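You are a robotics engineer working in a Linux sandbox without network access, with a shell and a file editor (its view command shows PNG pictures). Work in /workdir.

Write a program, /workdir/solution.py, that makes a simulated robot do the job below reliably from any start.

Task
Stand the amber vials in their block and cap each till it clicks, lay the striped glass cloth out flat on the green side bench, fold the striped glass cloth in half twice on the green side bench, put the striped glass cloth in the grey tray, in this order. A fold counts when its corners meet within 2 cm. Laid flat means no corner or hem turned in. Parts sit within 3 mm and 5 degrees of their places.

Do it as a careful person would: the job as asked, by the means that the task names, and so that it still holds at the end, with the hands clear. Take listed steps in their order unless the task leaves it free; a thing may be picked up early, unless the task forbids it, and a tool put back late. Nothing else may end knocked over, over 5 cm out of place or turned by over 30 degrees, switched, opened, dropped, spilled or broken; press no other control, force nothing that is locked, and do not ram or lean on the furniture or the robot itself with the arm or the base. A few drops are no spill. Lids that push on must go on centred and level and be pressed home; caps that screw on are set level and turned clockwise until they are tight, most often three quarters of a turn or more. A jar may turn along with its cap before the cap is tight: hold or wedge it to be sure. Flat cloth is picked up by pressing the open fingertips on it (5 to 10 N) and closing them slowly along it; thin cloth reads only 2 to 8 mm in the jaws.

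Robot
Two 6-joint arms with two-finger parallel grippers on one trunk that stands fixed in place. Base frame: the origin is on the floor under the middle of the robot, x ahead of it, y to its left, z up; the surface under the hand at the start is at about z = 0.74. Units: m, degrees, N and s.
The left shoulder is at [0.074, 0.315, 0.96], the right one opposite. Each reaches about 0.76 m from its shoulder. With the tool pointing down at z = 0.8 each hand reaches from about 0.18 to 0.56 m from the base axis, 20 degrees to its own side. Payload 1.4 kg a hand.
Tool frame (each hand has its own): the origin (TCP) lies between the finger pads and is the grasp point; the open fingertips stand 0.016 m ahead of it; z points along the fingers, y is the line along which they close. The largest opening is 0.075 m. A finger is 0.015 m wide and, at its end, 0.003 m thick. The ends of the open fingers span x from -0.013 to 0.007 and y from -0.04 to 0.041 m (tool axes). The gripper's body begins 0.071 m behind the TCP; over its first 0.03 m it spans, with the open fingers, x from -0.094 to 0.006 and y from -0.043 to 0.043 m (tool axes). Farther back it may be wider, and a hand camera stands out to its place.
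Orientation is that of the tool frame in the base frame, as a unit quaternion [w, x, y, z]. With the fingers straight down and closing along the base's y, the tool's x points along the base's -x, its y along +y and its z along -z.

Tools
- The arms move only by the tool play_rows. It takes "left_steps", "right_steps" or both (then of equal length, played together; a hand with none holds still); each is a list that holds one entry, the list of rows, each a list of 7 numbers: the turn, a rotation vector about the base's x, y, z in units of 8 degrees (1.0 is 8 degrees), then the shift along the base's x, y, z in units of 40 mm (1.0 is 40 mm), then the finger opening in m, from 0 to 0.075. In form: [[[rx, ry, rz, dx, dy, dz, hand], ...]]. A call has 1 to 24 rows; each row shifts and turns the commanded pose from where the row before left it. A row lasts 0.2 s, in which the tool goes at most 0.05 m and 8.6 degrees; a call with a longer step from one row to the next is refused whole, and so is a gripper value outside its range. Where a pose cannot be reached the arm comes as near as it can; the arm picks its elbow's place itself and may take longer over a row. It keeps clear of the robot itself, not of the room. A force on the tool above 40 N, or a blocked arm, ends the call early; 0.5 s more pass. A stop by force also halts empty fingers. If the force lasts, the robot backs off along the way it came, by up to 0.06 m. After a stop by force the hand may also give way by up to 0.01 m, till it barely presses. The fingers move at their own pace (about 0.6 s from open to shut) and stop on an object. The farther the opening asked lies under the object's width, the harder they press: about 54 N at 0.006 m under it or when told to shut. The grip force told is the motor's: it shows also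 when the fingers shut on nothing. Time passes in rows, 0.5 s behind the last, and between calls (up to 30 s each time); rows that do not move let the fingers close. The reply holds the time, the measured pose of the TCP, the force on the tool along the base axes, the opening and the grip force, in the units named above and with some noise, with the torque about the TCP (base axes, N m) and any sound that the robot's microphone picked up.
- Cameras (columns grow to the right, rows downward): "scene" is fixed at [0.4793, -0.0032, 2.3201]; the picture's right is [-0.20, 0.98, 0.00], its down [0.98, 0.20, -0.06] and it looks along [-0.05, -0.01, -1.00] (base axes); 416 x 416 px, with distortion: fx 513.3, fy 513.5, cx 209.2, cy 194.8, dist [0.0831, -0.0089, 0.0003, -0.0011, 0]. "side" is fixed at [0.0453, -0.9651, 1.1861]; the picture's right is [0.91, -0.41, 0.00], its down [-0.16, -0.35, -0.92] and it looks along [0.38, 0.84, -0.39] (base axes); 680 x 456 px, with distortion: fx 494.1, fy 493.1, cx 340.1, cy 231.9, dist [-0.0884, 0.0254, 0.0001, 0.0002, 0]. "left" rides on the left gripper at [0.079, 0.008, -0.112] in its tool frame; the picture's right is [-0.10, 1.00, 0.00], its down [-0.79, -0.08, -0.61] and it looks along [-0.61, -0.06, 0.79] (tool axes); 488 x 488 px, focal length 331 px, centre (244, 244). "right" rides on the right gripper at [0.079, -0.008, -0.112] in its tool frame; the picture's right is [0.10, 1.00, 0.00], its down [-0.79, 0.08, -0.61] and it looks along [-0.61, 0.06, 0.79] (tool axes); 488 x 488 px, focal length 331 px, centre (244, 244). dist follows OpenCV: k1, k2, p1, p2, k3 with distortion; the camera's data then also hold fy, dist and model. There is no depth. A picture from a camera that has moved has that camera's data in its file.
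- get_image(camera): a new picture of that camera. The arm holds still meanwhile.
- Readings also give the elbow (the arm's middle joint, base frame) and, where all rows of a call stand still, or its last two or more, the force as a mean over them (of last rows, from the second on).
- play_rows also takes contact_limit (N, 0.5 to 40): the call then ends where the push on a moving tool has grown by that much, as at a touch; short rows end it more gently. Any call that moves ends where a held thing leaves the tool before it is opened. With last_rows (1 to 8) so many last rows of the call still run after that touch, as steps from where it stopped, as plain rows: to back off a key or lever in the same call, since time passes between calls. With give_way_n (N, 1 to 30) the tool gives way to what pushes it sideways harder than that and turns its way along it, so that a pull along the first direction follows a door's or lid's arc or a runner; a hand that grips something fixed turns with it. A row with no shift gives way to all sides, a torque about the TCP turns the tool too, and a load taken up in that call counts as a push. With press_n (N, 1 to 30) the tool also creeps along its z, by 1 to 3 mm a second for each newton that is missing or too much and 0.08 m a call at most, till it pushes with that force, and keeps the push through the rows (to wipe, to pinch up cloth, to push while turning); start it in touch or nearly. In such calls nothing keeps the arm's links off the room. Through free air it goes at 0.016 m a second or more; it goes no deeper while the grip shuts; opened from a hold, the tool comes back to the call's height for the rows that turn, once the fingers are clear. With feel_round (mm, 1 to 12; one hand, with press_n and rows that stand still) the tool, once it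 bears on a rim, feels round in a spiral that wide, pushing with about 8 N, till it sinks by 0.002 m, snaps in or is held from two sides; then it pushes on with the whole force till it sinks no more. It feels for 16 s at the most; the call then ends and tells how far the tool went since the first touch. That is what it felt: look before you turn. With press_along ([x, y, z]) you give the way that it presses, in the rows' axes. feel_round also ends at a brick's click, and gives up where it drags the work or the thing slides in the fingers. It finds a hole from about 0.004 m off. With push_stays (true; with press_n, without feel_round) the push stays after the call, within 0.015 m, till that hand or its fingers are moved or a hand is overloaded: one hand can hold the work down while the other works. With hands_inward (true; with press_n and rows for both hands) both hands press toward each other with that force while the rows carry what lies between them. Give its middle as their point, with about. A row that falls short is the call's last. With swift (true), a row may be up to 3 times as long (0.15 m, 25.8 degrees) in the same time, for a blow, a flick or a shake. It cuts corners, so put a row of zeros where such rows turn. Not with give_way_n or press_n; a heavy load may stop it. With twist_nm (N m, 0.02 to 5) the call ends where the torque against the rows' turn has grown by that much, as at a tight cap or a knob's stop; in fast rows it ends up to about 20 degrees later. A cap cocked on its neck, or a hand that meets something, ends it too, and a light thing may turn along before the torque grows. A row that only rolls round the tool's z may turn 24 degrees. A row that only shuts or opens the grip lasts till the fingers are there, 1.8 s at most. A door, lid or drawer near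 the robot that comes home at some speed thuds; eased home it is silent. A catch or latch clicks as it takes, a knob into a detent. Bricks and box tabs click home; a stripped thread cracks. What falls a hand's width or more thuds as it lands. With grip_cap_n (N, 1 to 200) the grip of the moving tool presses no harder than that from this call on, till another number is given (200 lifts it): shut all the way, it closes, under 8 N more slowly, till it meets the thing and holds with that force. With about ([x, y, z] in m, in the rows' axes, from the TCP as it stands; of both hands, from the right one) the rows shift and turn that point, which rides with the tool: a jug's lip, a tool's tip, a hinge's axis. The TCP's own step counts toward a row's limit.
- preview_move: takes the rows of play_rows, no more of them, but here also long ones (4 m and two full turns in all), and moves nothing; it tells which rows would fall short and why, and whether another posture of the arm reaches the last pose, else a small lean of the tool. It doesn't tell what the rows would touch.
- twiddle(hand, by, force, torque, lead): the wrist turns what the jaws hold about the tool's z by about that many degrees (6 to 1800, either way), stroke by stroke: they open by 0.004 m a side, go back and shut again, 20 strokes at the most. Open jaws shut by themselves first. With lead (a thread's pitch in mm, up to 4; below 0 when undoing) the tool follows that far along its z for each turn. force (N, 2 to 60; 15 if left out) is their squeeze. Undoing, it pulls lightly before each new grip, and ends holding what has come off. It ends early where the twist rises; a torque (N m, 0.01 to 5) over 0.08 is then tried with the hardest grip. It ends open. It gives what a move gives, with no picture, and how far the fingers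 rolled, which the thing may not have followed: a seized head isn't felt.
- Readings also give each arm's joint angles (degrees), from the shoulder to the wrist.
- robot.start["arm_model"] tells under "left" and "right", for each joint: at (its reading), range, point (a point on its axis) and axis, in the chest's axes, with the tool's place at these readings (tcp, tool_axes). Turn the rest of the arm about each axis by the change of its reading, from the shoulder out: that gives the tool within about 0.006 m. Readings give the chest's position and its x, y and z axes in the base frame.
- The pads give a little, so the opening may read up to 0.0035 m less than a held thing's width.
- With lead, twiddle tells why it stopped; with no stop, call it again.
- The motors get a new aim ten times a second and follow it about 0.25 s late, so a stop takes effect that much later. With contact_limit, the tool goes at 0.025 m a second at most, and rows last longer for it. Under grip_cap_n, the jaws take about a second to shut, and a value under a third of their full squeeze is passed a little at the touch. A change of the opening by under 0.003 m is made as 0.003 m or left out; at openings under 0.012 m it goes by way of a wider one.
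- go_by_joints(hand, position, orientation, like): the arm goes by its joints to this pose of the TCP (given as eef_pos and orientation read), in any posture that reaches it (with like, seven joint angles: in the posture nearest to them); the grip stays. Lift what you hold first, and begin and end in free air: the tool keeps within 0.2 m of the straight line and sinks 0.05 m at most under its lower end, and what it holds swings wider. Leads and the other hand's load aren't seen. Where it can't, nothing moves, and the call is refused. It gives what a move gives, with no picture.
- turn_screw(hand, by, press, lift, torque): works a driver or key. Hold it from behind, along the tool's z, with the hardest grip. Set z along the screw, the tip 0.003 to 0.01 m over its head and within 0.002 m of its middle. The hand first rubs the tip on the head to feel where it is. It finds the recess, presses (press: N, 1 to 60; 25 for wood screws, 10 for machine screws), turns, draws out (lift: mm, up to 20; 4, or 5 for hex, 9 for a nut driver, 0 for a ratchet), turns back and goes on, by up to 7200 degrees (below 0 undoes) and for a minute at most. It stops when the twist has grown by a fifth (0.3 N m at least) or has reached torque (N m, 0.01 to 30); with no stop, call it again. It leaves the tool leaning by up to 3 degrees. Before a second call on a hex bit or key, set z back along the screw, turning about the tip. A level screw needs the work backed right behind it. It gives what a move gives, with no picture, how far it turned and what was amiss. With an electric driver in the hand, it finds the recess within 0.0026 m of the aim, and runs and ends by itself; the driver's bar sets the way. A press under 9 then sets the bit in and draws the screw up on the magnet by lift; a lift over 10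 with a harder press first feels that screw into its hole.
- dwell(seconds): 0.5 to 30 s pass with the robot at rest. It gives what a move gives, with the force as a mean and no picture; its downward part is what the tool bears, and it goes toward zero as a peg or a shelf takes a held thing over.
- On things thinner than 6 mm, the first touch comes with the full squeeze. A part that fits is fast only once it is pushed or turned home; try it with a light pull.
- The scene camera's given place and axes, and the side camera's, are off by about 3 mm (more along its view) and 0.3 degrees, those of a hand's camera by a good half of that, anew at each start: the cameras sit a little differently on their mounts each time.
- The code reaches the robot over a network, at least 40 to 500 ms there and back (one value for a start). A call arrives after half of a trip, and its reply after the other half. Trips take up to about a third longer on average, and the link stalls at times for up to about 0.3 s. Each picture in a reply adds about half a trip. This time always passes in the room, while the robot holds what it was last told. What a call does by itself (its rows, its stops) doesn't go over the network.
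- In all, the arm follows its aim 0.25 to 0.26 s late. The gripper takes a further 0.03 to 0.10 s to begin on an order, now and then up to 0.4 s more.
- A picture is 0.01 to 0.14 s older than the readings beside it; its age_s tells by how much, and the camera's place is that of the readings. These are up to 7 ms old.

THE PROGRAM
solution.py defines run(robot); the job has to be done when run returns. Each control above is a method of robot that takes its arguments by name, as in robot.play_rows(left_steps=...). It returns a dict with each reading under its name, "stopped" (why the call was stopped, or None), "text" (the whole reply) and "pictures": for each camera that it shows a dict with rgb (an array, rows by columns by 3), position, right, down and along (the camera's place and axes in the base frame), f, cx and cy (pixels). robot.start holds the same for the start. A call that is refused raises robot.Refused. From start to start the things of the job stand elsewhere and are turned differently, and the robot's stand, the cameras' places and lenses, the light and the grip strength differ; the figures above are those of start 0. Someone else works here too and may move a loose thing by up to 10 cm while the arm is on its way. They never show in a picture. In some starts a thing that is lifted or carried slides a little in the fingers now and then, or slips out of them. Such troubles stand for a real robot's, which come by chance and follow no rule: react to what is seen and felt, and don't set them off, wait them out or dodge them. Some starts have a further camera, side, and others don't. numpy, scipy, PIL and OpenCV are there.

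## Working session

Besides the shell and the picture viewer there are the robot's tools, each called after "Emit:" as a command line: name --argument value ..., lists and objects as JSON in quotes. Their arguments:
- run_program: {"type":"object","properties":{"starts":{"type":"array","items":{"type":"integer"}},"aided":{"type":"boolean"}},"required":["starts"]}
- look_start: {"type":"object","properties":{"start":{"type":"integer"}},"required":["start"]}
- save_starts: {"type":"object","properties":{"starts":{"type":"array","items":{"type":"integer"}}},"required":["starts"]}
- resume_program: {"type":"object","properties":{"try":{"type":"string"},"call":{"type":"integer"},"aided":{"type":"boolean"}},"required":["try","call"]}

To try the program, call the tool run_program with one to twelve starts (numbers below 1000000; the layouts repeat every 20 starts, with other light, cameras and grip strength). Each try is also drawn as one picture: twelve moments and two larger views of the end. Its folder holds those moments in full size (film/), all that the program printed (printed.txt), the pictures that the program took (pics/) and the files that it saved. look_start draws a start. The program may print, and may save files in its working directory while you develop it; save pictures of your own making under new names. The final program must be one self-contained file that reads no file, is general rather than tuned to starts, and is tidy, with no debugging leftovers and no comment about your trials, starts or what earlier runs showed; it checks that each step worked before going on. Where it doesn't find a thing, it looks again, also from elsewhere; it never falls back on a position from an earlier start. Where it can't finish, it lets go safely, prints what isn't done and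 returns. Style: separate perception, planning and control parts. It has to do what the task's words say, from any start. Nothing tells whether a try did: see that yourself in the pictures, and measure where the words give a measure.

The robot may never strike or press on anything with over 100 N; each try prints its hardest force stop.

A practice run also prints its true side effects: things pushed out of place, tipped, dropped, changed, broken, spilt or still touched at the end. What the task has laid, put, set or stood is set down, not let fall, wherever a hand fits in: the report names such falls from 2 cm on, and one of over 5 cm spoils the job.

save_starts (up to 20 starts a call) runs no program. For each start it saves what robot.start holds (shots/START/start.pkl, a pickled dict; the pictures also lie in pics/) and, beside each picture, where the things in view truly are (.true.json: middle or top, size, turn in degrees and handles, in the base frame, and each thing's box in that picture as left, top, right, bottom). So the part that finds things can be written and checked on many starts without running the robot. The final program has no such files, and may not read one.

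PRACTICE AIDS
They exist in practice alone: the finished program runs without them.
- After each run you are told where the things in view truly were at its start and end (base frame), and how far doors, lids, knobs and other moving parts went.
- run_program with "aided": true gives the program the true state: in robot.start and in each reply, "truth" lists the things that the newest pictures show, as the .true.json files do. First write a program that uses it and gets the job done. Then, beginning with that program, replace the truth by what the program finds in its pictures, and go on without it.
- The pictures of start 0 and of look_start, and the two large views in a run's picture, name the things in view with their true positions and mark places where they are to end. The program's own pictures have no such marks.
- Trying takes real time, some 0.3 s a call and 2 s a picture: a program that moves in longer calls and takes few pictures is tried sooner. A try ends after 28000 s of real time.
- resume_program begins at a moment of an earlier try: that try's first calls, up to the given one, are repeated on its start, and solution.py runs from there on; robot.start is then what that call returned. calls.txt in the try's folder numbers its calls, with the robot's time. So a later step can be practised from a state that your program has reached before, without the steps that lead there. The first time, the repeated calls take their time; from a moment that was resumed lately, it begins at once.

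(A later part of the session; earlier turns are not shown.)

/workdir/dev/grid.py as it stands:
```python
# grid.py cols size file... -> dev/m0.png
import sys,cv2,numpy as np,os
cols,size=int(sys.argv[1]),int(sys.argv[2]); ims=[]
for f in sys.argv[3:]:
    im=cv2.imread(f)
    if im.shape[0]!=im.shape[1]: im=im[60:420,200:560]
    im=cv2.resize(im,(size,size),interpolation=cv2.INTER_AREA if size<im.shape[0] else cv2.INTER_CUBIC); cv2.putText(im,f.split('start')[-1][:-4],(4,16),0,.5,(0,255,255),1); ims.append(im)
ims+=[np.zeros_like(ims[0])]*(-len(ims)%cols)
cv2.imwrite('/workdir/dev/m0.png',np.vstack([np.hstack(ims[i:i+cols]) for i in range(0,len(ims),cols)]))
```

View /workdir/dev/m0.png

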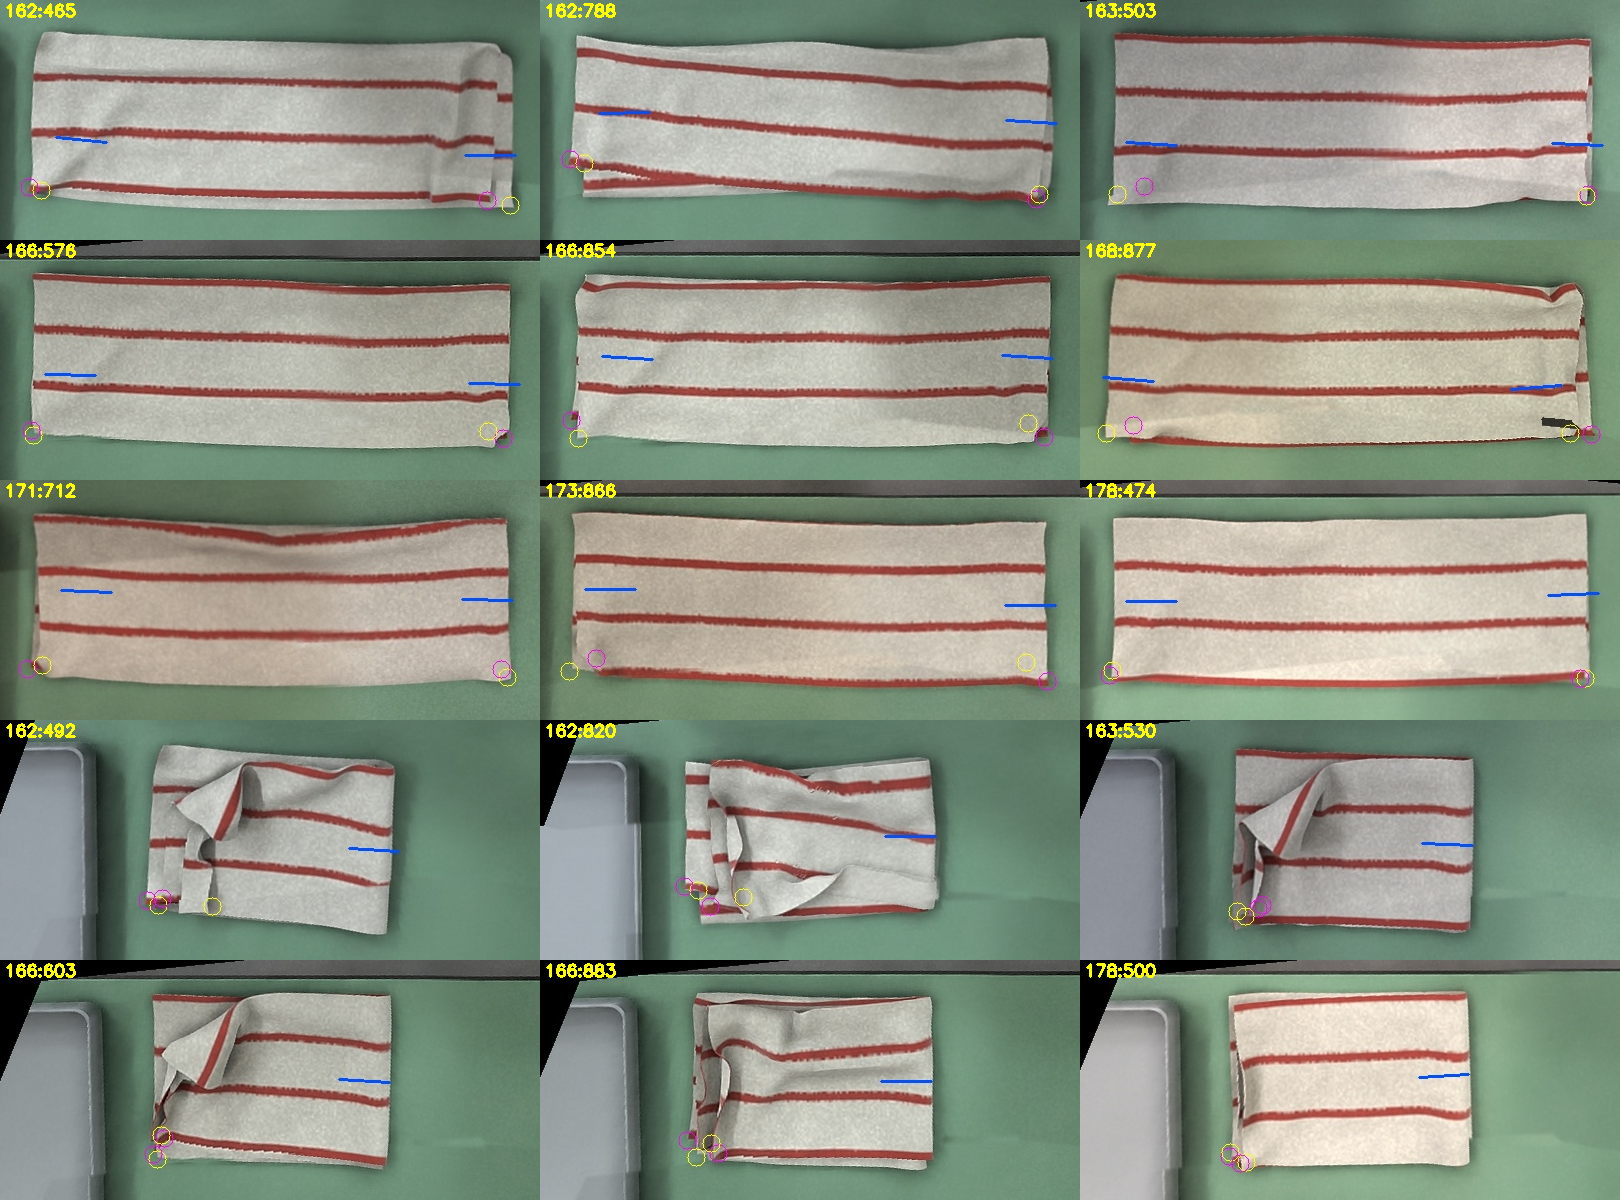

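```bash
cd /workdir; ls runs/023_start178/s[0-9]* runs/023_start166/s[56]* | xargs -n1 basename | tr '\n' ' '; python3 dev/grid.py 4 400 $(ls runs/023_start178/s[0-9]*right*) $(ls runs/023_start166/s[56]*right*) && echo ok
```

```text
s583_closed_side.png s584_closed_right.png s587_turned_side.png s588_turned_right.png s591_laid_side.png s592_laid_right.png s613_closed_side.png s614_closed_right.png s617_carried_side.png s618_carried_right.png s620_laid_side.png s621_laid_right.png s632_stowed_side.png s480_closed_right.png s481_closed_side.png s484_turned_right.png s485_turned_side.png s488_laid_right.png s489_laid_side.png s508_closed_right.png s509_closed_side.png s513_carried_right.png s514_carried_side.png s516_laid_right.png s517_laid_side.png s528_stowed_side.png s678_end_side.png ok
```

View /workdir/dev/m0.png

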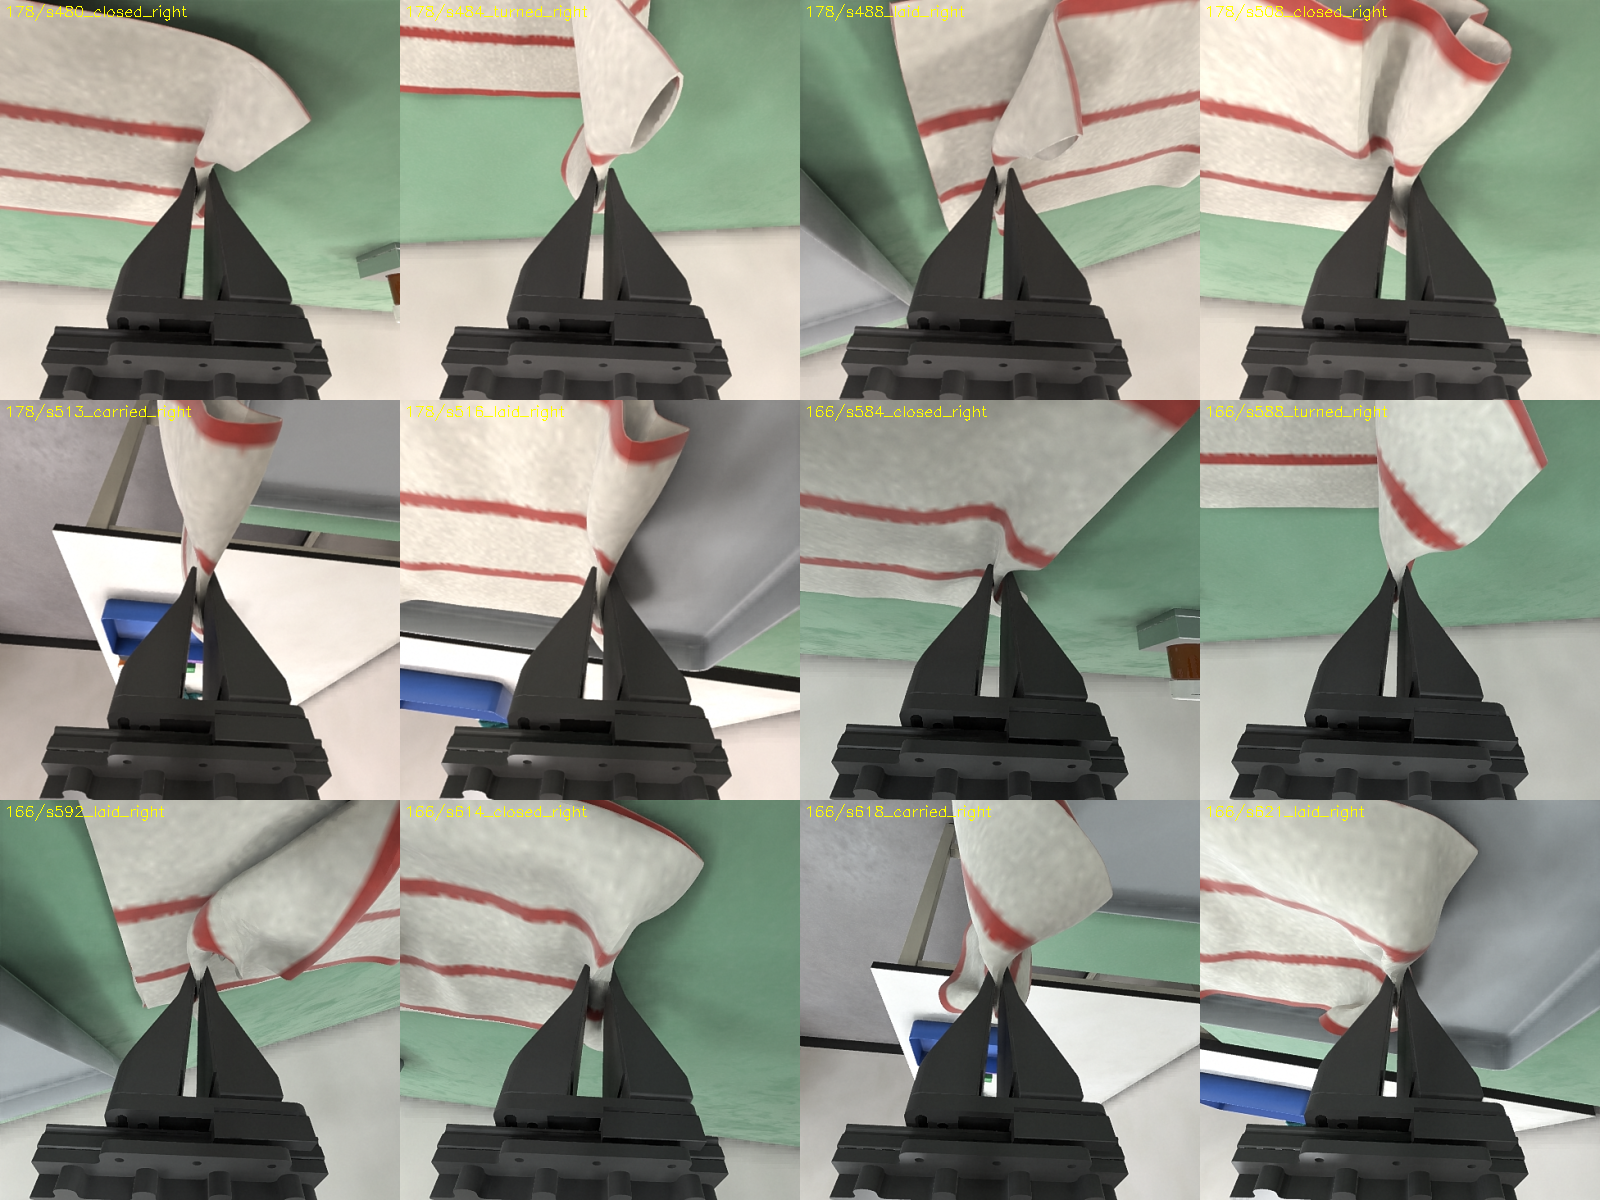

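```bash
cd /workdir; tail -n 12 runs/023_start165/note.txt | cut -c1-330; echo; grep -B12 -m1 "TROUBLE a place" runs/023_start160/note.txt | cut -c1-200;  echo; grep -B9 -m1 "TROUBLE a place" runs/023_start168/note.txt | cut -c1-200; echo; grep -B8 -A14 -m1 "TROUBLE" runs/023_start170/note.txt | cut -c1-260; echo; grep -B3 "TROUBLE the hands" runs/023_start163/note.txt | cut -c1-300; tail -n 16 runs/023_start168/note.txt | cut -c1-200; grep -h "WALL\|40 N\|force" runs/023_start*/note.txt | cut -c1-250 | head
```

```text
   #278 t=398.2 play_rows {'stops so far': 1}
   #279 t=400.6 play_rows {'stops so far': 1}
  rim 0.0518
   #280 t=402.9 play_rows {'stops so far': 1}
   #281 t=403.8 go_by_joints {'stops so far': 1}
   #282 t=405.0 play_rows {'stops so far': 1}
   #283 t=406.7 play_rows {'stops so far': 1}
   #284 t=410.1 play_rows {'stops so far': 1}
block [ 0.344   0.284  -0.0091] 0 False
   #286 t=412.5 play_rows {'stops so far': 1}
T end # 287 t None [[578,-205,741],[527,-264,741],[335,35,746],[303,9,741]] 0.31 top 0.791 d01,32,03,12,02,13 77 41 348 355 341 353
real time 610.5108516216278

  lay 1.0 top 0.310 run 0.405
  pressed ('l', array([  0., -10.,   4.]), array([-85.,  42.]), 7.1, 0.03) ('r', array([ 2., 14.,  0.]), array([-45.,  18.]), 5.9, 0.03)
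T look # 354 t None [[618,-278,741],[288,-258,741],[340,54,747],[617,181,763]] 0.85 top 0.763 d01,32,03,12,02,13 330 305 459 316 433 549
Q 0.85 [379. 329. 458. 321.] [0.36 0.9  0.89 0.16] 7 13 
V edge {'side': -1, 'merit': 1.7, 'm': [0.16, 0.89]}
  pressed ('l', array([-2., -1., -2.]), array([40., 31.]), 9.3, 0.16) ('r', array([ 1.,  2., -0.]), array([-45.,  19.]), 12.2, -0.24)
  lifted ('l', 0.0025) ('r', 0.0022)
  taut 0.440 0.413
  lay 1.0 top 0.310 run 0.405
{'left': array([[ 0.418 ,  0.1798,  1.1   , 40.9056,  0.    ,  0.    ],
       [ 0.191 ,  0.1723,  1.06  , 40.9056,  0.    ,  0.    ]]), 'right': array([[  0.418 ,  -0.2598,   1.1   , -46.3769,   0.    ,   0.    ],
       [  0.191 ,  -0.2523,   1.06  , -46.3769,   0.    ,   0.    ]])}
TROUBLE a place is out of reach

Q 0.54 [485.  90. 467. 266.] [-0.11 -0.13  0.27  0.91] 52 6 
V edge {'side': -1, 'merit': 1.7, 'm': [-0.11, 0.95]}
  pressed ('l', array([-1., -0.,  1.]), array([-60.,  18.]), 17.9, -0.44) ('r', array([-2., -0.,  0.]), array([-28.,  18.]), 10.5, 0.12)
  lifted ('l', 0.0056) ('r', 0.0024)
  taut 0.453 0.429
  lay 1.0 top 0.310 run 0.405
{'left': array([[  0.418 ,   0.2664,   1.1   , -80.726 ,   0.    ,   0.    ],
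       [  0.191 ,   0.2604,   1.06  , -80.726 ,   0.    ,   0.    ]]), 'right': array([[  0.418 ,  -0.1864,   1.1   , -44.6538,   0.    ,   0.    ],
       [  0.191 ,  -0.1804,   1.06  , -44.6538,   0.    ,   0.    ]])}
TROUBLE a place is out of reach

  block [0.2171 0.4528 1.3101] rise -0.0 0.90
  miss [-0.3612 -0.2345 24.0158]
  down 11.3
  IN -0.2
take vial [0.5649 0.7357 0.74  ] tilt 50 heading 40
  low [ 0.9243 -3.3912 -0.6817] [-2.1324  1.9067  0.6032] 0.65 [('amber v', [2, 2], [0.74, 0.792], 0)]
aside [0.3201 0.0659 0.74  ] 8.0
   #193 t=275.3 play_rows {'left hand out of reach, approached as far as the arm can': "row 17 (row 17: the arm would meet the robot's body; short by 0.038 m and 2.0 degrees)"}
TROUBLE the hand was stopped on its way 0.024
aside [0.3201 0.0659 0.74  ] 8.0
   #196 t=277.9 play_rows {'left hand out of reach, approached as far as the arm can': "row 3 (row 3: the arm would meet the robot's body; short by 0.035 m and 0.0 degrees)"}
Traceback (most recent call last):
  File "solution.py", line 1966, in run
    self.place(kind, self.waiting(kind)[0])
    ~~~~~~~~~~^^^^^^^^^^^^^^^^^^^^^^^^^^^^^
  File "solution.py", line 1919, in place
    grip = self.fetch(kind, number)
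  File "solution.py", line 1829, in fetch
    self.set_aside(grip)
    ~~~~~~~~~~~~~~^^^^^^
  File "solution.py", line 1808, in set_aside
    self.travel(*grip.pose(foot + 0.02 * UP, heading), grip=grip)
    ~~~~~~~~~~~^^^^^^^^^^^^^^^^^^^^^^^^^^^^^^^^^^^^^^^^^^^^^^^^^^

   #727 t=1045.9 play_rows {'stopped': 'stopped in row 22 (left hand): the arm was blocked; the commanded pose is now the measured one', 'stops so far': 1}
   #728 t=1046.7 go_by_joints {'stops so far': 1}
   #729 t=1047.4 go_by_joints {'stops so far': 1}
TROUBLE the hands were stopped: stopped in row 22 (left hand): the arm was blocked; the commanded pose is now the measured one
--
   #775 t=1111.1 play_rows {'stopped': 'stopped in row 3 (right hand): the held thing left the tool; the commanded pose is now the measured one', 'stops so far': 1}
   #776 t=1111.9 go_by_joints {'stops so far': 1}
   #777 t=1112.6 go_by_joints {'stops so far': 1}
TROUBLE the hands were stopped: stopped in row 3 (right hand): the held thing left the tool; the commanded pose is now the measured one
tray [ 0.459  -0.1609 -0.0015] 0 False
   #969 t=1328.0 play_rows {'stops so far': '1, the hardest at 40 N'}
   #970 t=1328.9 play_rows {'stops so far': '1, the hardest at 40 N'}
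   #971 t=1330.4 play_rows {'stops so far': '1, the hardest at 40 N'}
   #972 t=1332.2 play_rows {'stops so far': '1, the hardest at 40 N'}
  rim 0.0027
   #973 t=1333.5 play_rows {'stops so far': '1, the hardest at 40 N'}
   #974 t=1334.3 go_by_joints {'stops so far': '1, the hardest at 40 N'}
   #975 t=1335.5 play_rows {'stops so far': '1, the hardest at 40 N'}
   #976 t=1337.0 play_rows {'stops so far': '1, the hardest at 40 N'}
   #977 t=1339.2 play_rows {'stops so far': '1, the hardest at 40 N'}
tray [ 0.4579 -0.1569  0.0022] 0 False
TROUBLE back the tray could not be moved
   #979 t=1341.7 play_rows {'stops so far': '1, the hardest at 40 N'}
T end # 980 t None [[529,-221,745],[605,-230,745],[616,-224,752],[584,-233,769]] 0.25 top 0.776 d01,32,03,12,02,13 76 37 61 14 87 32
real time 3043.4537675380707
   #841 t=1150.3 play_rows {'stopped': 'stopped in row 2 (left hand): the force on the tool passed its limit at 40 N (the readings are from after the stop); the commanded pose is now the measured one', 'stops so far': '1, the hardest at 40 N'}
   #842 t=1151.1 go_by_joints {'stops so far': '1, the hardest at 40 N'}
   #843 t=1151.8 go_by_joints {'stops so far': '1, the hardest at 40 N'}
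   #844 t=1153.0 play_rows {'stops so far': '1, the hardest at 40 N'}
   #845 t=1154.3 play_rows {'stops so far': '1, the hardest at 40 N'}
   #846 t=1155.5 play_rows {'stops so far': '1, the hardest at 40 N'}
   #847 t=1157.7 play_rows {'stops so far': '1, the hardest at 40 N'}
   #848 t=1159.7 play_rows {'stops so far': '1, the hardest at 40 N'}
   #851 t=1161.3 play_rows {'stops so far': '1, the hardest at 40 N'}
   #852 t=1162.0 play_rows {'stops so far': '1, the hardest at 40 N'}
```

```bash
cd /workdir; grep -n -B9 -A5 "TROUBLE" runs/023_start165/note.txt | grep -v "stops so far': 1}$" | cut -c1-300 | tail -n 22; echo; grep -B6 "limit at 40" runs/023_start168/note.txt runs/023_start176/note.txt | cut -c1-260; grep -A60 "^STOW" runs/023_start168/note.txt | grep -v "stops so far" | cut -c1-200;  grep  "^tray\|rim" runs/023_start168/note.txt; sed -n 140,152p src/c_plan.py; grep -n "def margin" -B1 -A14 src/a_geom.py; grep -n "def solve" -A26 src/a_geom.py
```

```text
120-ROOM [ 0.448 -0.04   0.74 ] right [ 0.4408 -0.5075 -0.0023] [ 0.3407  0.3297 -0.022 ] 310.8
121-T look # 236 t None [[491,-76,741],[468,-182,741],[373,-79,777],[285,22,741]] 0.28 top 0.815 d01,32,03,12,02,13 108 138 228 144 123 274
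122-Q 0.28 [108. 274. 108. 274.] [0.45 0.   0.   0.  ] 53 10 
123-V hang {'side': 0, 'merit': 1.6, 'm': [-0.16]}
124-  pressed ('r', array([-0., -0., -1.]), array([-7., 18.]), 13.3, 0.17)
125-  lifted ('r', 0.0026)
129:TROUBLE spread the hands were stopped: stopped in row 9 (right hand): the arm was blocked; the commanded pose is now the measured one
134-T look # 261 t None [[578,-205,741],[527,-264,741],[335,35,746],[303,9,741]] 0.31 top 0.791 d01,32,03,12,02,13 77 41 348 355 341 353

runs/023_start168/note.txt-V edge {'side': 1, 'merit': 4.3, 'm': [0.91, 0.94]}
runs/023_start168/note.txt-  pressed ('l', array([-2.,  1.,  1.]), array([-52.,  18.]), 15.4, -0.34) ('r', array([-3.,  1.,  1.]), array([51., 18.]), 10.9, 0.13)
runs/023_start168/note.txt-  lifted ('l', 0.0022) ('r', 0.0015)
runs/023_start168/note.txt-  taut 0.450 0.429
runs/023_start168/note.txt-  lay -1.0 top 0.310 run 0.435
runs/023_start168/note.txt-  pressed ('l', array([ 5., -6.,  4.]), array([-44.,   0.]), 14.1, -0.05) ('r', array([ 3., 11.,  1.]), array([43.,  0.]), 7.6, 0.03)
runs/023_start168/note.txt:   #841 t=1150.3 play_rows {'stopped': 'stopped in row 2 (left hand): the force on the tool passed its limit at 40 N (the readings are from after the stop); the commanded pose is now the measured one', 'stops so far': '1, the hardest
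--
runs/023_start176/note.txt-  taut 0.527 0.511
runs/023_start176/note.txt-  lay -1.0 top 0.260 run 0.430
runs/023_start176/note.txt-T look # 711 t 1109.6 [[236,-205,740],[414,-114,741],[288,282,759],[509,75,741]] 0.54 top 0.783 d01,32,03,12,02,13 199 303 391 415 490 211
runs/023_start176/note.txt-Q 0.53 [514. 382. 314.  18.] [ 0.   -0.52  0.35  0.  ] 57 9 
runs/023_start176/note.txt-V hang {'side': 0, 'merit': 2.8, 'm': [0.0]}
runs/023_start176/note.txt-  pressed ('l', array([-1., -0.,  1.]), array([-79.,  16.]), 16.2, -0.41)
runs/023_start176/note.txt:   #717 t=1121.6 play_rows {'stopped': 'stopped in row 2 (left hand): the force on the tool passed its limit at 40 N (the readings are from after the stop); the commanded pose is now the measured one', 'stops so far': '1, the hardest
STOW {'stow_thick': 0.009, 'press': 8.0, 'stow_nip': 0.055}
tray [ 0.4406 -0.4067  0.0045] 0 False
  pressed ('r', array([-2., -1.,  3.]), array([-3., 18.]), 10.1, -0.32)
  closed 0.0074 [ 0. 15.  1.]
T closed # 917 t None [[452,345,746],[453,330,743],[455,340,760],[458,306,762]] 0.25 top 0.778 d01,32,03,12,02,13 15 34 42 19 15 31
  lifted ('r', 0.0032)
T carried # 922 t None [[596,-491,757],[620,-487,776],[637,-488,768],[655,-492,807]] 0.07 top 1.007 d01,32,03,12,02,13 30 43 77 18 42 47
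T laid # 925 t None [[506,-470,745],[582,-479,745],[593,-474,752],[559,-482,770]] 0.24 top 0.779 d01,32,03,12,02,13 76 39 59 13 87 34
T look # 935 t None [[506,-470,745],[582,-479,745],[593,-474,752],[560,-482,770]] 0.25 top 0.778 d01,32,03,12,02,13 76 38 60 13 87 33
Q 0.19 [ 76. 244. 150. 242.] [ 0.73 -0.06  0.14  0.58] 18 10 
T stowed # 936 t None [[506,-470,745],[582,-479,745],[593,-474,752],[560,-482,770]] 0.25 top 0.778 d01,32,03,12,02,13 76 38 60 13 87 33
tray [ 0.4375 -0.4063  0.0015] 0 False
  rim 0.0028
tray [ 0.4484 -0.1595  0.0042] 0 False
  rim 0.0027
tray [ 0.4529 -0.1617  0.0022] 0 False
  rim 0.0027
  rim 0.0519
tray [ 0.453  -0.1478  0.0023] 0 False
  rim 0.0027
tray [ 0.4419 -0.4073  0.0019] 0 False
tray [ 0.4406 -0.4067  0.0045] 0 False
tray [ 0.4375 -0.4063  0.0015] 0 False
  rim 0.0028
tray [ 0.4484 -0.1595  0.0042] 0 False
  rim 0.0027
tray [ 0.4529 -0.1617  0.0022] 0 False
  rim 0.0027
tray [ 0.459  -0.1609 -0.0015] 0 False
  rim 0.0027
tray [ 0.4579 -0.1569  0.0022] 0 False
            if cost + take < best[0]:
                best = (cost + take, grip, heading)
    return best


def free_spot(model, grip, room):
    """(foot, heading) for setting a held part down within easy reach and apart from everything."""
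    spots = [at_height(model.base, BENCH_Z) + r * direction(a) for r in np.arange(0.26, 0.5, 0.03) for a in range(-50, 51, 8)]
    spots = [(max(0.06 - room.clearance(spot[None] - UP), 0) * 100 + abs(model.distance(spot) - 0.36) * 10, tuple(spot))
             for spot in spots if spot[0] > room.wall - BENCH_DEPTH + 0.05 and room.on_bench(spot)]
    options = [(cost + best[0], spot, best[1]) for cost, spot in sorted(spots)[:12]
               for best in [grip.best_heading(model, vec(*spot), grip.wide, room)] if best[1] is not None]
    return (vec(*min(options)[1]), min(options)[2]) if options else None
187-
188:    def margin(self, p, R):
189-        return self.solve(p - self.shift(), R, self.errors[:6])[1]
190-
191-    def true_seat(self):
192-        return self.seat[0] + self.seat[1] @ self.errors[8:11], self.seat[1] @ rot(self.errors[11:14])
193-
194-    def camera(self, p, R):
195-        position, axes = self.true_seat()
196-        return p + R @ position, R @ axes
197-
198-
199-FINGERTIPS = np.array([[0.004, -0.0395, 0.0139], [0.004, 0.0395, 0.0139]])
200-
201-
202-def gripper_slabs(opening):
109:    def solve(self, p, R, offsets=0.0):
110-        """Joint angles for a tool pose, and how far (degrees) the tightest joint stays inside its range."""
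111-        P = self.points
112-        wrist = p + R @ self.wrist_in_tool
113-        out = wrist[:2] - self.base
114-        swing = np.arctan2(out[1], out[0])
115-        local = rot([0, 0, -swing]) @ R
116-        pitch = np.arctan2(local[0, 2], local[2, 2]) % (2 * np.pi)
117-        yaw = np.arccos(np.clip(local[1, 2] * self.R[1, 2], -1, 1))
118-        rest = (rot([0, pitch, 0]) @ rot(yaw * self.axes[4])).T @ local @ self.R.T
119-        roll = np.arctan2(rest[0, 2], rest[0, 0])
120-        last = self.wrist[2] - P[3, 2]
121-        r = np.hypot(*out) - (P[1, 0] - P[0, 0]) - last * np.sin(pitch)
122-        z = wrist[2] - P[1, 2] - last * np.cos(pitch)
123-        upper, fore = P[2, 2] - P[1, 2], np.hypot(*(P[3] - P[2])[[0, 2]])
124-        cosine = (r * r + z * z - upper ** 2 - fore ** 2) / (2 * upper * fore)
125-        bend = np.arccos(np.clip(cosine, -1, 1))
126-        shoulder = np.arctan2(r, z) - np.arctan2(fore * np.sin(bend), upper + fore * np.cos(bend))
127-        elbow = bend - np.arctan2(*(P[3] - P[2])[[0, 2]])
128-        q = vec(swing * self.axes[0, 2], shoulder, elbow, pitch - shoulder - elbow, yaw, roll)
129-        read = q - offsets
130-        margin = min((read - self.limits[:, 0]).min(), (self.limits[:, 1] - read).min(), (bend - 0.2) / 2)
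131-        return q, float(np.degrees(margin)) - 100 * max(cosine - 1, 0)
132-
133-    def balls(self, p, R):
134-        """The arm at this tool pose as balls (x, y, z, radius)."""
135-        q = self.solve(p, R)[0]
```

```bash
cd /workdir; cat > dev/t_body.py <<'EOF'
import pickle,glob,numpy as np
from scipy.spatial.transform import Rotation
ok=[];ev=[]
for d in sorted(glob.glob('/workdir/runs/0[12]*_start*')):
    try: L=pickle.load(open(d+'/log.pkl','rb'))
    except Exception: continue
    for i,(n,k,r) in enumerate(L):
        if n!='play_rows': continue
        for h,s in (('left',1),('right',-1)):
            if h+'_steps' not in k: continue
            p=np.array(r[h+'_eef_pos']); R=Rotation.from_quat(np.roll(r[h+'_orientation'],-1)).as_matrix(); b=p-.245*R[:,2]
            msg=' '.join(str(v) for kk,v in r.items() if kk.startswith(h) and 'out of reach' in kk)+' '+str(r.get('stopped') or '' if h in str(r.get('stopped')) else '')
            row=(b[0],b[1]*s,b[2])
            if 'body' in msg or 'blocked' in msg: ev.append((d[-12:],i,h[0],'body' if 'body' in msg else 'blk',np.round(row,3),np.round(p*(1,s,1),2),np.round(r[h+'_joint angles']).astype(int)))
            else: ok.append(row)
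ok=np.array(ok); f=lambda b:np.hypot(b[...,0],np.maximum(abs(b[...,1])-.08,0))
for e in ev:
    if e[0][:3]>='018': print(*e,'%.3f'%f(e[4]))
print(np.round(ok[np.argsort(f(ok))[:12]],3).tolist())
EOF
python3 dev/t_body.py | cut -c1-170 | tail -n 50; grep -n "class ArmModel" -A42 src/a_geom.py | head -60
```

```text
s/012_start5 18 l body [0.167 0.283 1.119] [0.27 0.28 0.9 ] [  4 -26   0 144  36  92   8] 0.263
s/012_start5 21 l body [0.167 0.283 1.119] [0.27 0.28 0.9 ] [  4 -26   0 144  36  92   8] 0.263
020_start125 153 l body [0.224 0.264 1.01 ] [0.25 0.27 0.77] [  8  11   0 149  14  92  12] 0.290
020_start125 278 l body [0.189 0.21  1.124] [0.2  0.21 0.88] [ 48 -17   0 143  53  91 -59] 0.229
020_start125 278 r body [0.18  0.283 1.124] [0.2  0.29 0.88] [-10 -27   0 148  54  91  55] 0.271
020_start125 294 l body [0.191 0.22  1.124] [0.2  0.22 0.88] [ 46 -19   0 144  54  91 -63] 0.237
020_start125 294 r body [0.18  0.283 1.122] [0.2  0.29 0.88] [-10 -27   0 148  54  91  55] 0.271
020_start125 310 l body [0.189 0.213 1.124] [0.2  0.21 0.88] [ 48 -18   0 143  53  91 -60] 0.231
020_start125 310 r body [0.179 0.287 1.124] [0.2  0.3  0.88] [-12 -27   0 148  54  91  53] 0.274
020_start125 327 l body [0.192 0.212 1.122] [0.2  0.22 0.88] [ 18 -20   0 144  54  92  71] 0.233
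020_start125 607 r blk [0.286 0.267 1.279] [0.31 0.26 1.04] [ 7  1  0 90 84 90  9] 0.342
020_start134 432 l body [0.225 0.264 1.066] [0.21 0.27 0.82] [ 20  -2   0 146  39  91 -35] 0.291
020_start134 448 l body [0.227 0.264 1.076] [0.21 0.27 0.83] [ 21  -4   0 145  42  90 -39] 0.292
020_start134 464 l body [0.224 0.265 1.073] [0.21 0.27 0.83] [ 20  -3   0 146  41  91 -35] 0.291
020_start134 481 l body [0.226 0.26  1.068] [0.21 0.27 0.82] [ 22  -2   0 146  40  91 -36] 0.289
020_start134 497 l body [0.224 0.263 1.07 ] [0.21 0.27 0.83] [ 21  -3   0 146  40  91 -35] 0.289
020_start134 513 l body [0.227 0.265 1.066] [0.21 0.27 0.82] [ 20  -1   0 146  39  91 -34] 0.293
020_start134 529 l body [0.226 0.267 1.065] [0.21 0.27 0.82] [ 20  -1   0 146  39  91 -34] 0.293
020_start134 545 l body [0.228 0.264 1.054] [0.21 0.27 0.81] [ 20   2   0 147  35  91 -33] 0.293
020_start134 561 l body [0.226 0.259 1.075] [0.21 0.27 0.83] [ 23  -3   0 145  42  91 -38] 0.288
020_start134 577 l body [0.227 0.267 1.062] [0.21 0.28 0.82] [ 20  -1   0 147  38  91 -38] 0.294
020_start134 593 l body [0.227 0.262 1.064] [0.21 0.27 0.82] [ 20  -1   0 146  39  91 -33] 0.291
020_start134 609 l body [0.226 0.265 1.064] [0.21 0.27 0.82] [ 20  -1   0 146  38  91 -33] 0.292
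020_start134 625 l body [0.227 0.26  1.063] [0.21 0.27 0.82] [ 21   0   0 146  38  91 -33] 0.290
020_start134 641 l body [0.226 0.264 1.067] [0.21 0.27 0.82] [ 21  -2   0 146  39  91 -34] 0.291
020_start134 657 l body [0.225 0.261 1.07 ] [0.21 0.27 0.83] [ 22  -2   0 146  40  91 -36] 0.289
020_start134 673 l body [0.224 0.26  1.069] [0.21 0.27 0.82] [ 22  -2   0 146  40  91 -34] 0.287
020_start134 689 l body [0.229 0.263 1.052] [0.21 0.27 0.81] [ 20   2   0 147  35  91 -33] 0.293
020_start134 705 l body [0.228 0.259 1.056] [0.21 0.27 0.81] [ 21   1   0 146  36  91 -33] 0.290
022_start143 79 l body [0.242 0.081 1.005] [0.26 0.07 0.76] [ 48  30   0 120  25  90  15] 0.242
022_start143 461 l body [ 0.213 -0.025  1.021] [ 0.29 -0.05  0.79] [ 57  36   0 103  28 102  51] 0.213
022_start144 451 l body [ 0.205 -0.047  0.98 ] [ 0.32 -0.05  0.76] [ 58  41   0 101  20 113  55] 0.205
022_start145 375 r blk [0.267 0.186 0.946] [0.36 0.05 0.76] [ 40  28   0 140 -28  79 -45] 0.287
022_start147 324 l body [0.227 0.221 1.004] [0.2  0.23 0.76] [ 27  18   0 146  23  89  -4] 0.267
023_start163 727 l blk [0.293 0.147 1.016] [0.31 0.13 0.77] [ 35  28   0 121  26  90 -12] 0.301
023_start165 251 r blk [0.29  0.209 1.284] [0.32 0.2  1.04] [18  5  0 85 84 90 20] 0.317
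023_start170 193 l body [0.129 0.041 1.018] [0.31 0.07 0.86] [ 58   9   0 133  13 134  56] 0.129
023_start170 196 l body [0.128 0.042 1.02 ] [0.31 0.07 0.86] [ 58   8   0 133  13 134  56] 0.128
023_start171 591 l body [0.245 0.078 1.005] [0.27 0.07 0.76] [ 45  30   0 120  24  94  29] 0.245
[[0.078, -0.006, 1.258], [0.081, -0.013, 1.259], [0.082, -0.011, 1.257], [0.082, -0.003, 1.261], [0.084, 0.042, 1.254], [0.085, 0.042, 1.256], [0.085, 0.042, 1.255], [0.0
150:class ArmModel(Kinematics):
151-    """Kinematics with what calibration finds: joint offsets, sag, the camera's seat and the error at mid-reach."""
152-
153-    USUAL = np.r_[np.radians([0, -0.3, 0.8, 0, 0, 0, 0.45, 0.15]), np.zeros(9)]
154-    SPREAD = np.r_[np.radians([0.6, 0.5, 0.8, 2.0, 2.0, 2.0, 0.25, 0.15]), 0.0018, 0.0018, 0.0025, [0.003] * 3,
155-                   [0.002] * 3]
156-
157-    def __init__(self, start, hand):
158-        super().__init__(start["arm_model"][hand], np.array(start["chest position"], float))
159-        picture, model = start["pictures"][hand], start["arm_model"][hand]
160-        tool = Rotation.from_matrix(np.array(model["tool_axes"], float).T).as_matrix()
161-        camera = Rotation.from_matrix(np.column_stack([picture[k] for k in ("right", "down", "along")])).as_matrix()
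162-        self.seat = tool.T @ (np.array(picture["position"]) - start[hand + "_eef_pos"]), tool.T @ camera
163-        self.errors = self.USUAL.copy()
164-        self.middle = vec(self.base[0] + 0.39, self.base[1], 0.8)
165-        self.middle_joints, self.shifts = self.solve(self.middle, DOWN)[0], {}
166-
167-    def shift(self):
168-        """The offset of the whole arm with which its error at mid-reach is the calibrated one."""
169-        key, q = self.errors[:8].tobytes(), self.middle_joints
170-        if key not in self.shifts:
171-            self.shifts = {key: self.middle - self.forward(q + self.deviation(q))[0]}
172-        return self.shifts[key] + self.errors[14:]
173-
174-    def deviation(self, q):
175-        e = self.errors
176-        return e[:6] + vec(0, e[6] * (np.sin(q[1]) - 0.6), 0, e[7] * np.tanh(4 * np.sin(q[1:4].sum())), 0, 0)
177-
178-    def pose(self, q):
179-        """The tool's true pose at the joint readings q."""
180-        p, R = self.forward(q + self.deviation(q))
181-        return p + self.shift(), R
182-
183-    def joints(self, p, R):
184-        """The joint readings at which the tool truly has this pose."""
185-        q = self.solve(p - self.shift(), R)[0]
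186-        return q - self.deviation(q - self.deviation(q))
187-
188-    def margin(self, p, R):
189-        return self.solve(p - self.shift(), R, self.errors[:6])[1]
190-
191-    def true_seat(self):
192-        return self.seat[0] + self.seat[1] @ self.errors[8:11], self.seat[1] @ rot(self.errors[11:14])
```

```bash
cd /workdir; ls; wc -l src/* dev/*.py | tail -60
```

```text
__pycache__
dev
pics
runs
shots
solution.py
src
src_018
src_020
src_022
src_023
start0
     9 dev/t_cross3.py
    20 dev/t_d.py
    13 dev/t_diag.py
     8 dev/t_e.py
    21 dev/t_ear.py
    17 dev/t_edge.py
    16 dev/t_f.py
    43 dev/t_fit.py
    20 dev/t_fold.py
    13 dev/t_g.py
    17 dev/t_g2.py
    11 dev/t_h.py
    10 dev/t_hang.py
    13 dev/t_heap.py
    12 dev/t_hist.py
    11 dev/t_hung.py
    17 dev/t_j.py
    27 dev/t_k.py
    45 dev/t_k2.py
    15 dev/t_lag.py
    10 dev/t_lay.py
     6 dev/t_lay2.py
     7 dev/t_look.py
    11 dev/t_m.py
    23 dev/t_map.py
    15 dev/t_o.py
    13 dev/t_p.py
    23 dev/t_pair.py
    18 dev/t_pair2.py
    25 dev/t_pinch.py
    59 dev/t_pnp.py
    13 dev/t_pol.py
    11 dev/t_pol2.py
    21 dev/t_probe.py
    25 dev/t_probe2.py
    16 dev/t_probe3.py
    20 dev/t_probe4.py
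    32 dev/t_probe5.py
    19 dev/t_r2.py
    28 dev/t_room.py
     6 dev/t_room2.py
     9 dev/t_s.py
     7 dev/t_seam.py
    12 dev/t_seam2.py
     9 dev/t_seam3.py
    13 dev/t_seam4.py
    24 dev/t_stiff.py
    18 dev/t_str.py
     9 dev/t_tail.py
    14 dev/t_tip.py
    10 dev/t_v.py
    19 dev/t_v2.py
    16 dev/t_w.py
    24 dev/t_z.py
    28 dev/t_z2.py
    66 dev/x_cloth.py
    28 dev/x_core.py
    95 dev/x_log.py
     9 dev/zoom.py
  4707 total
```

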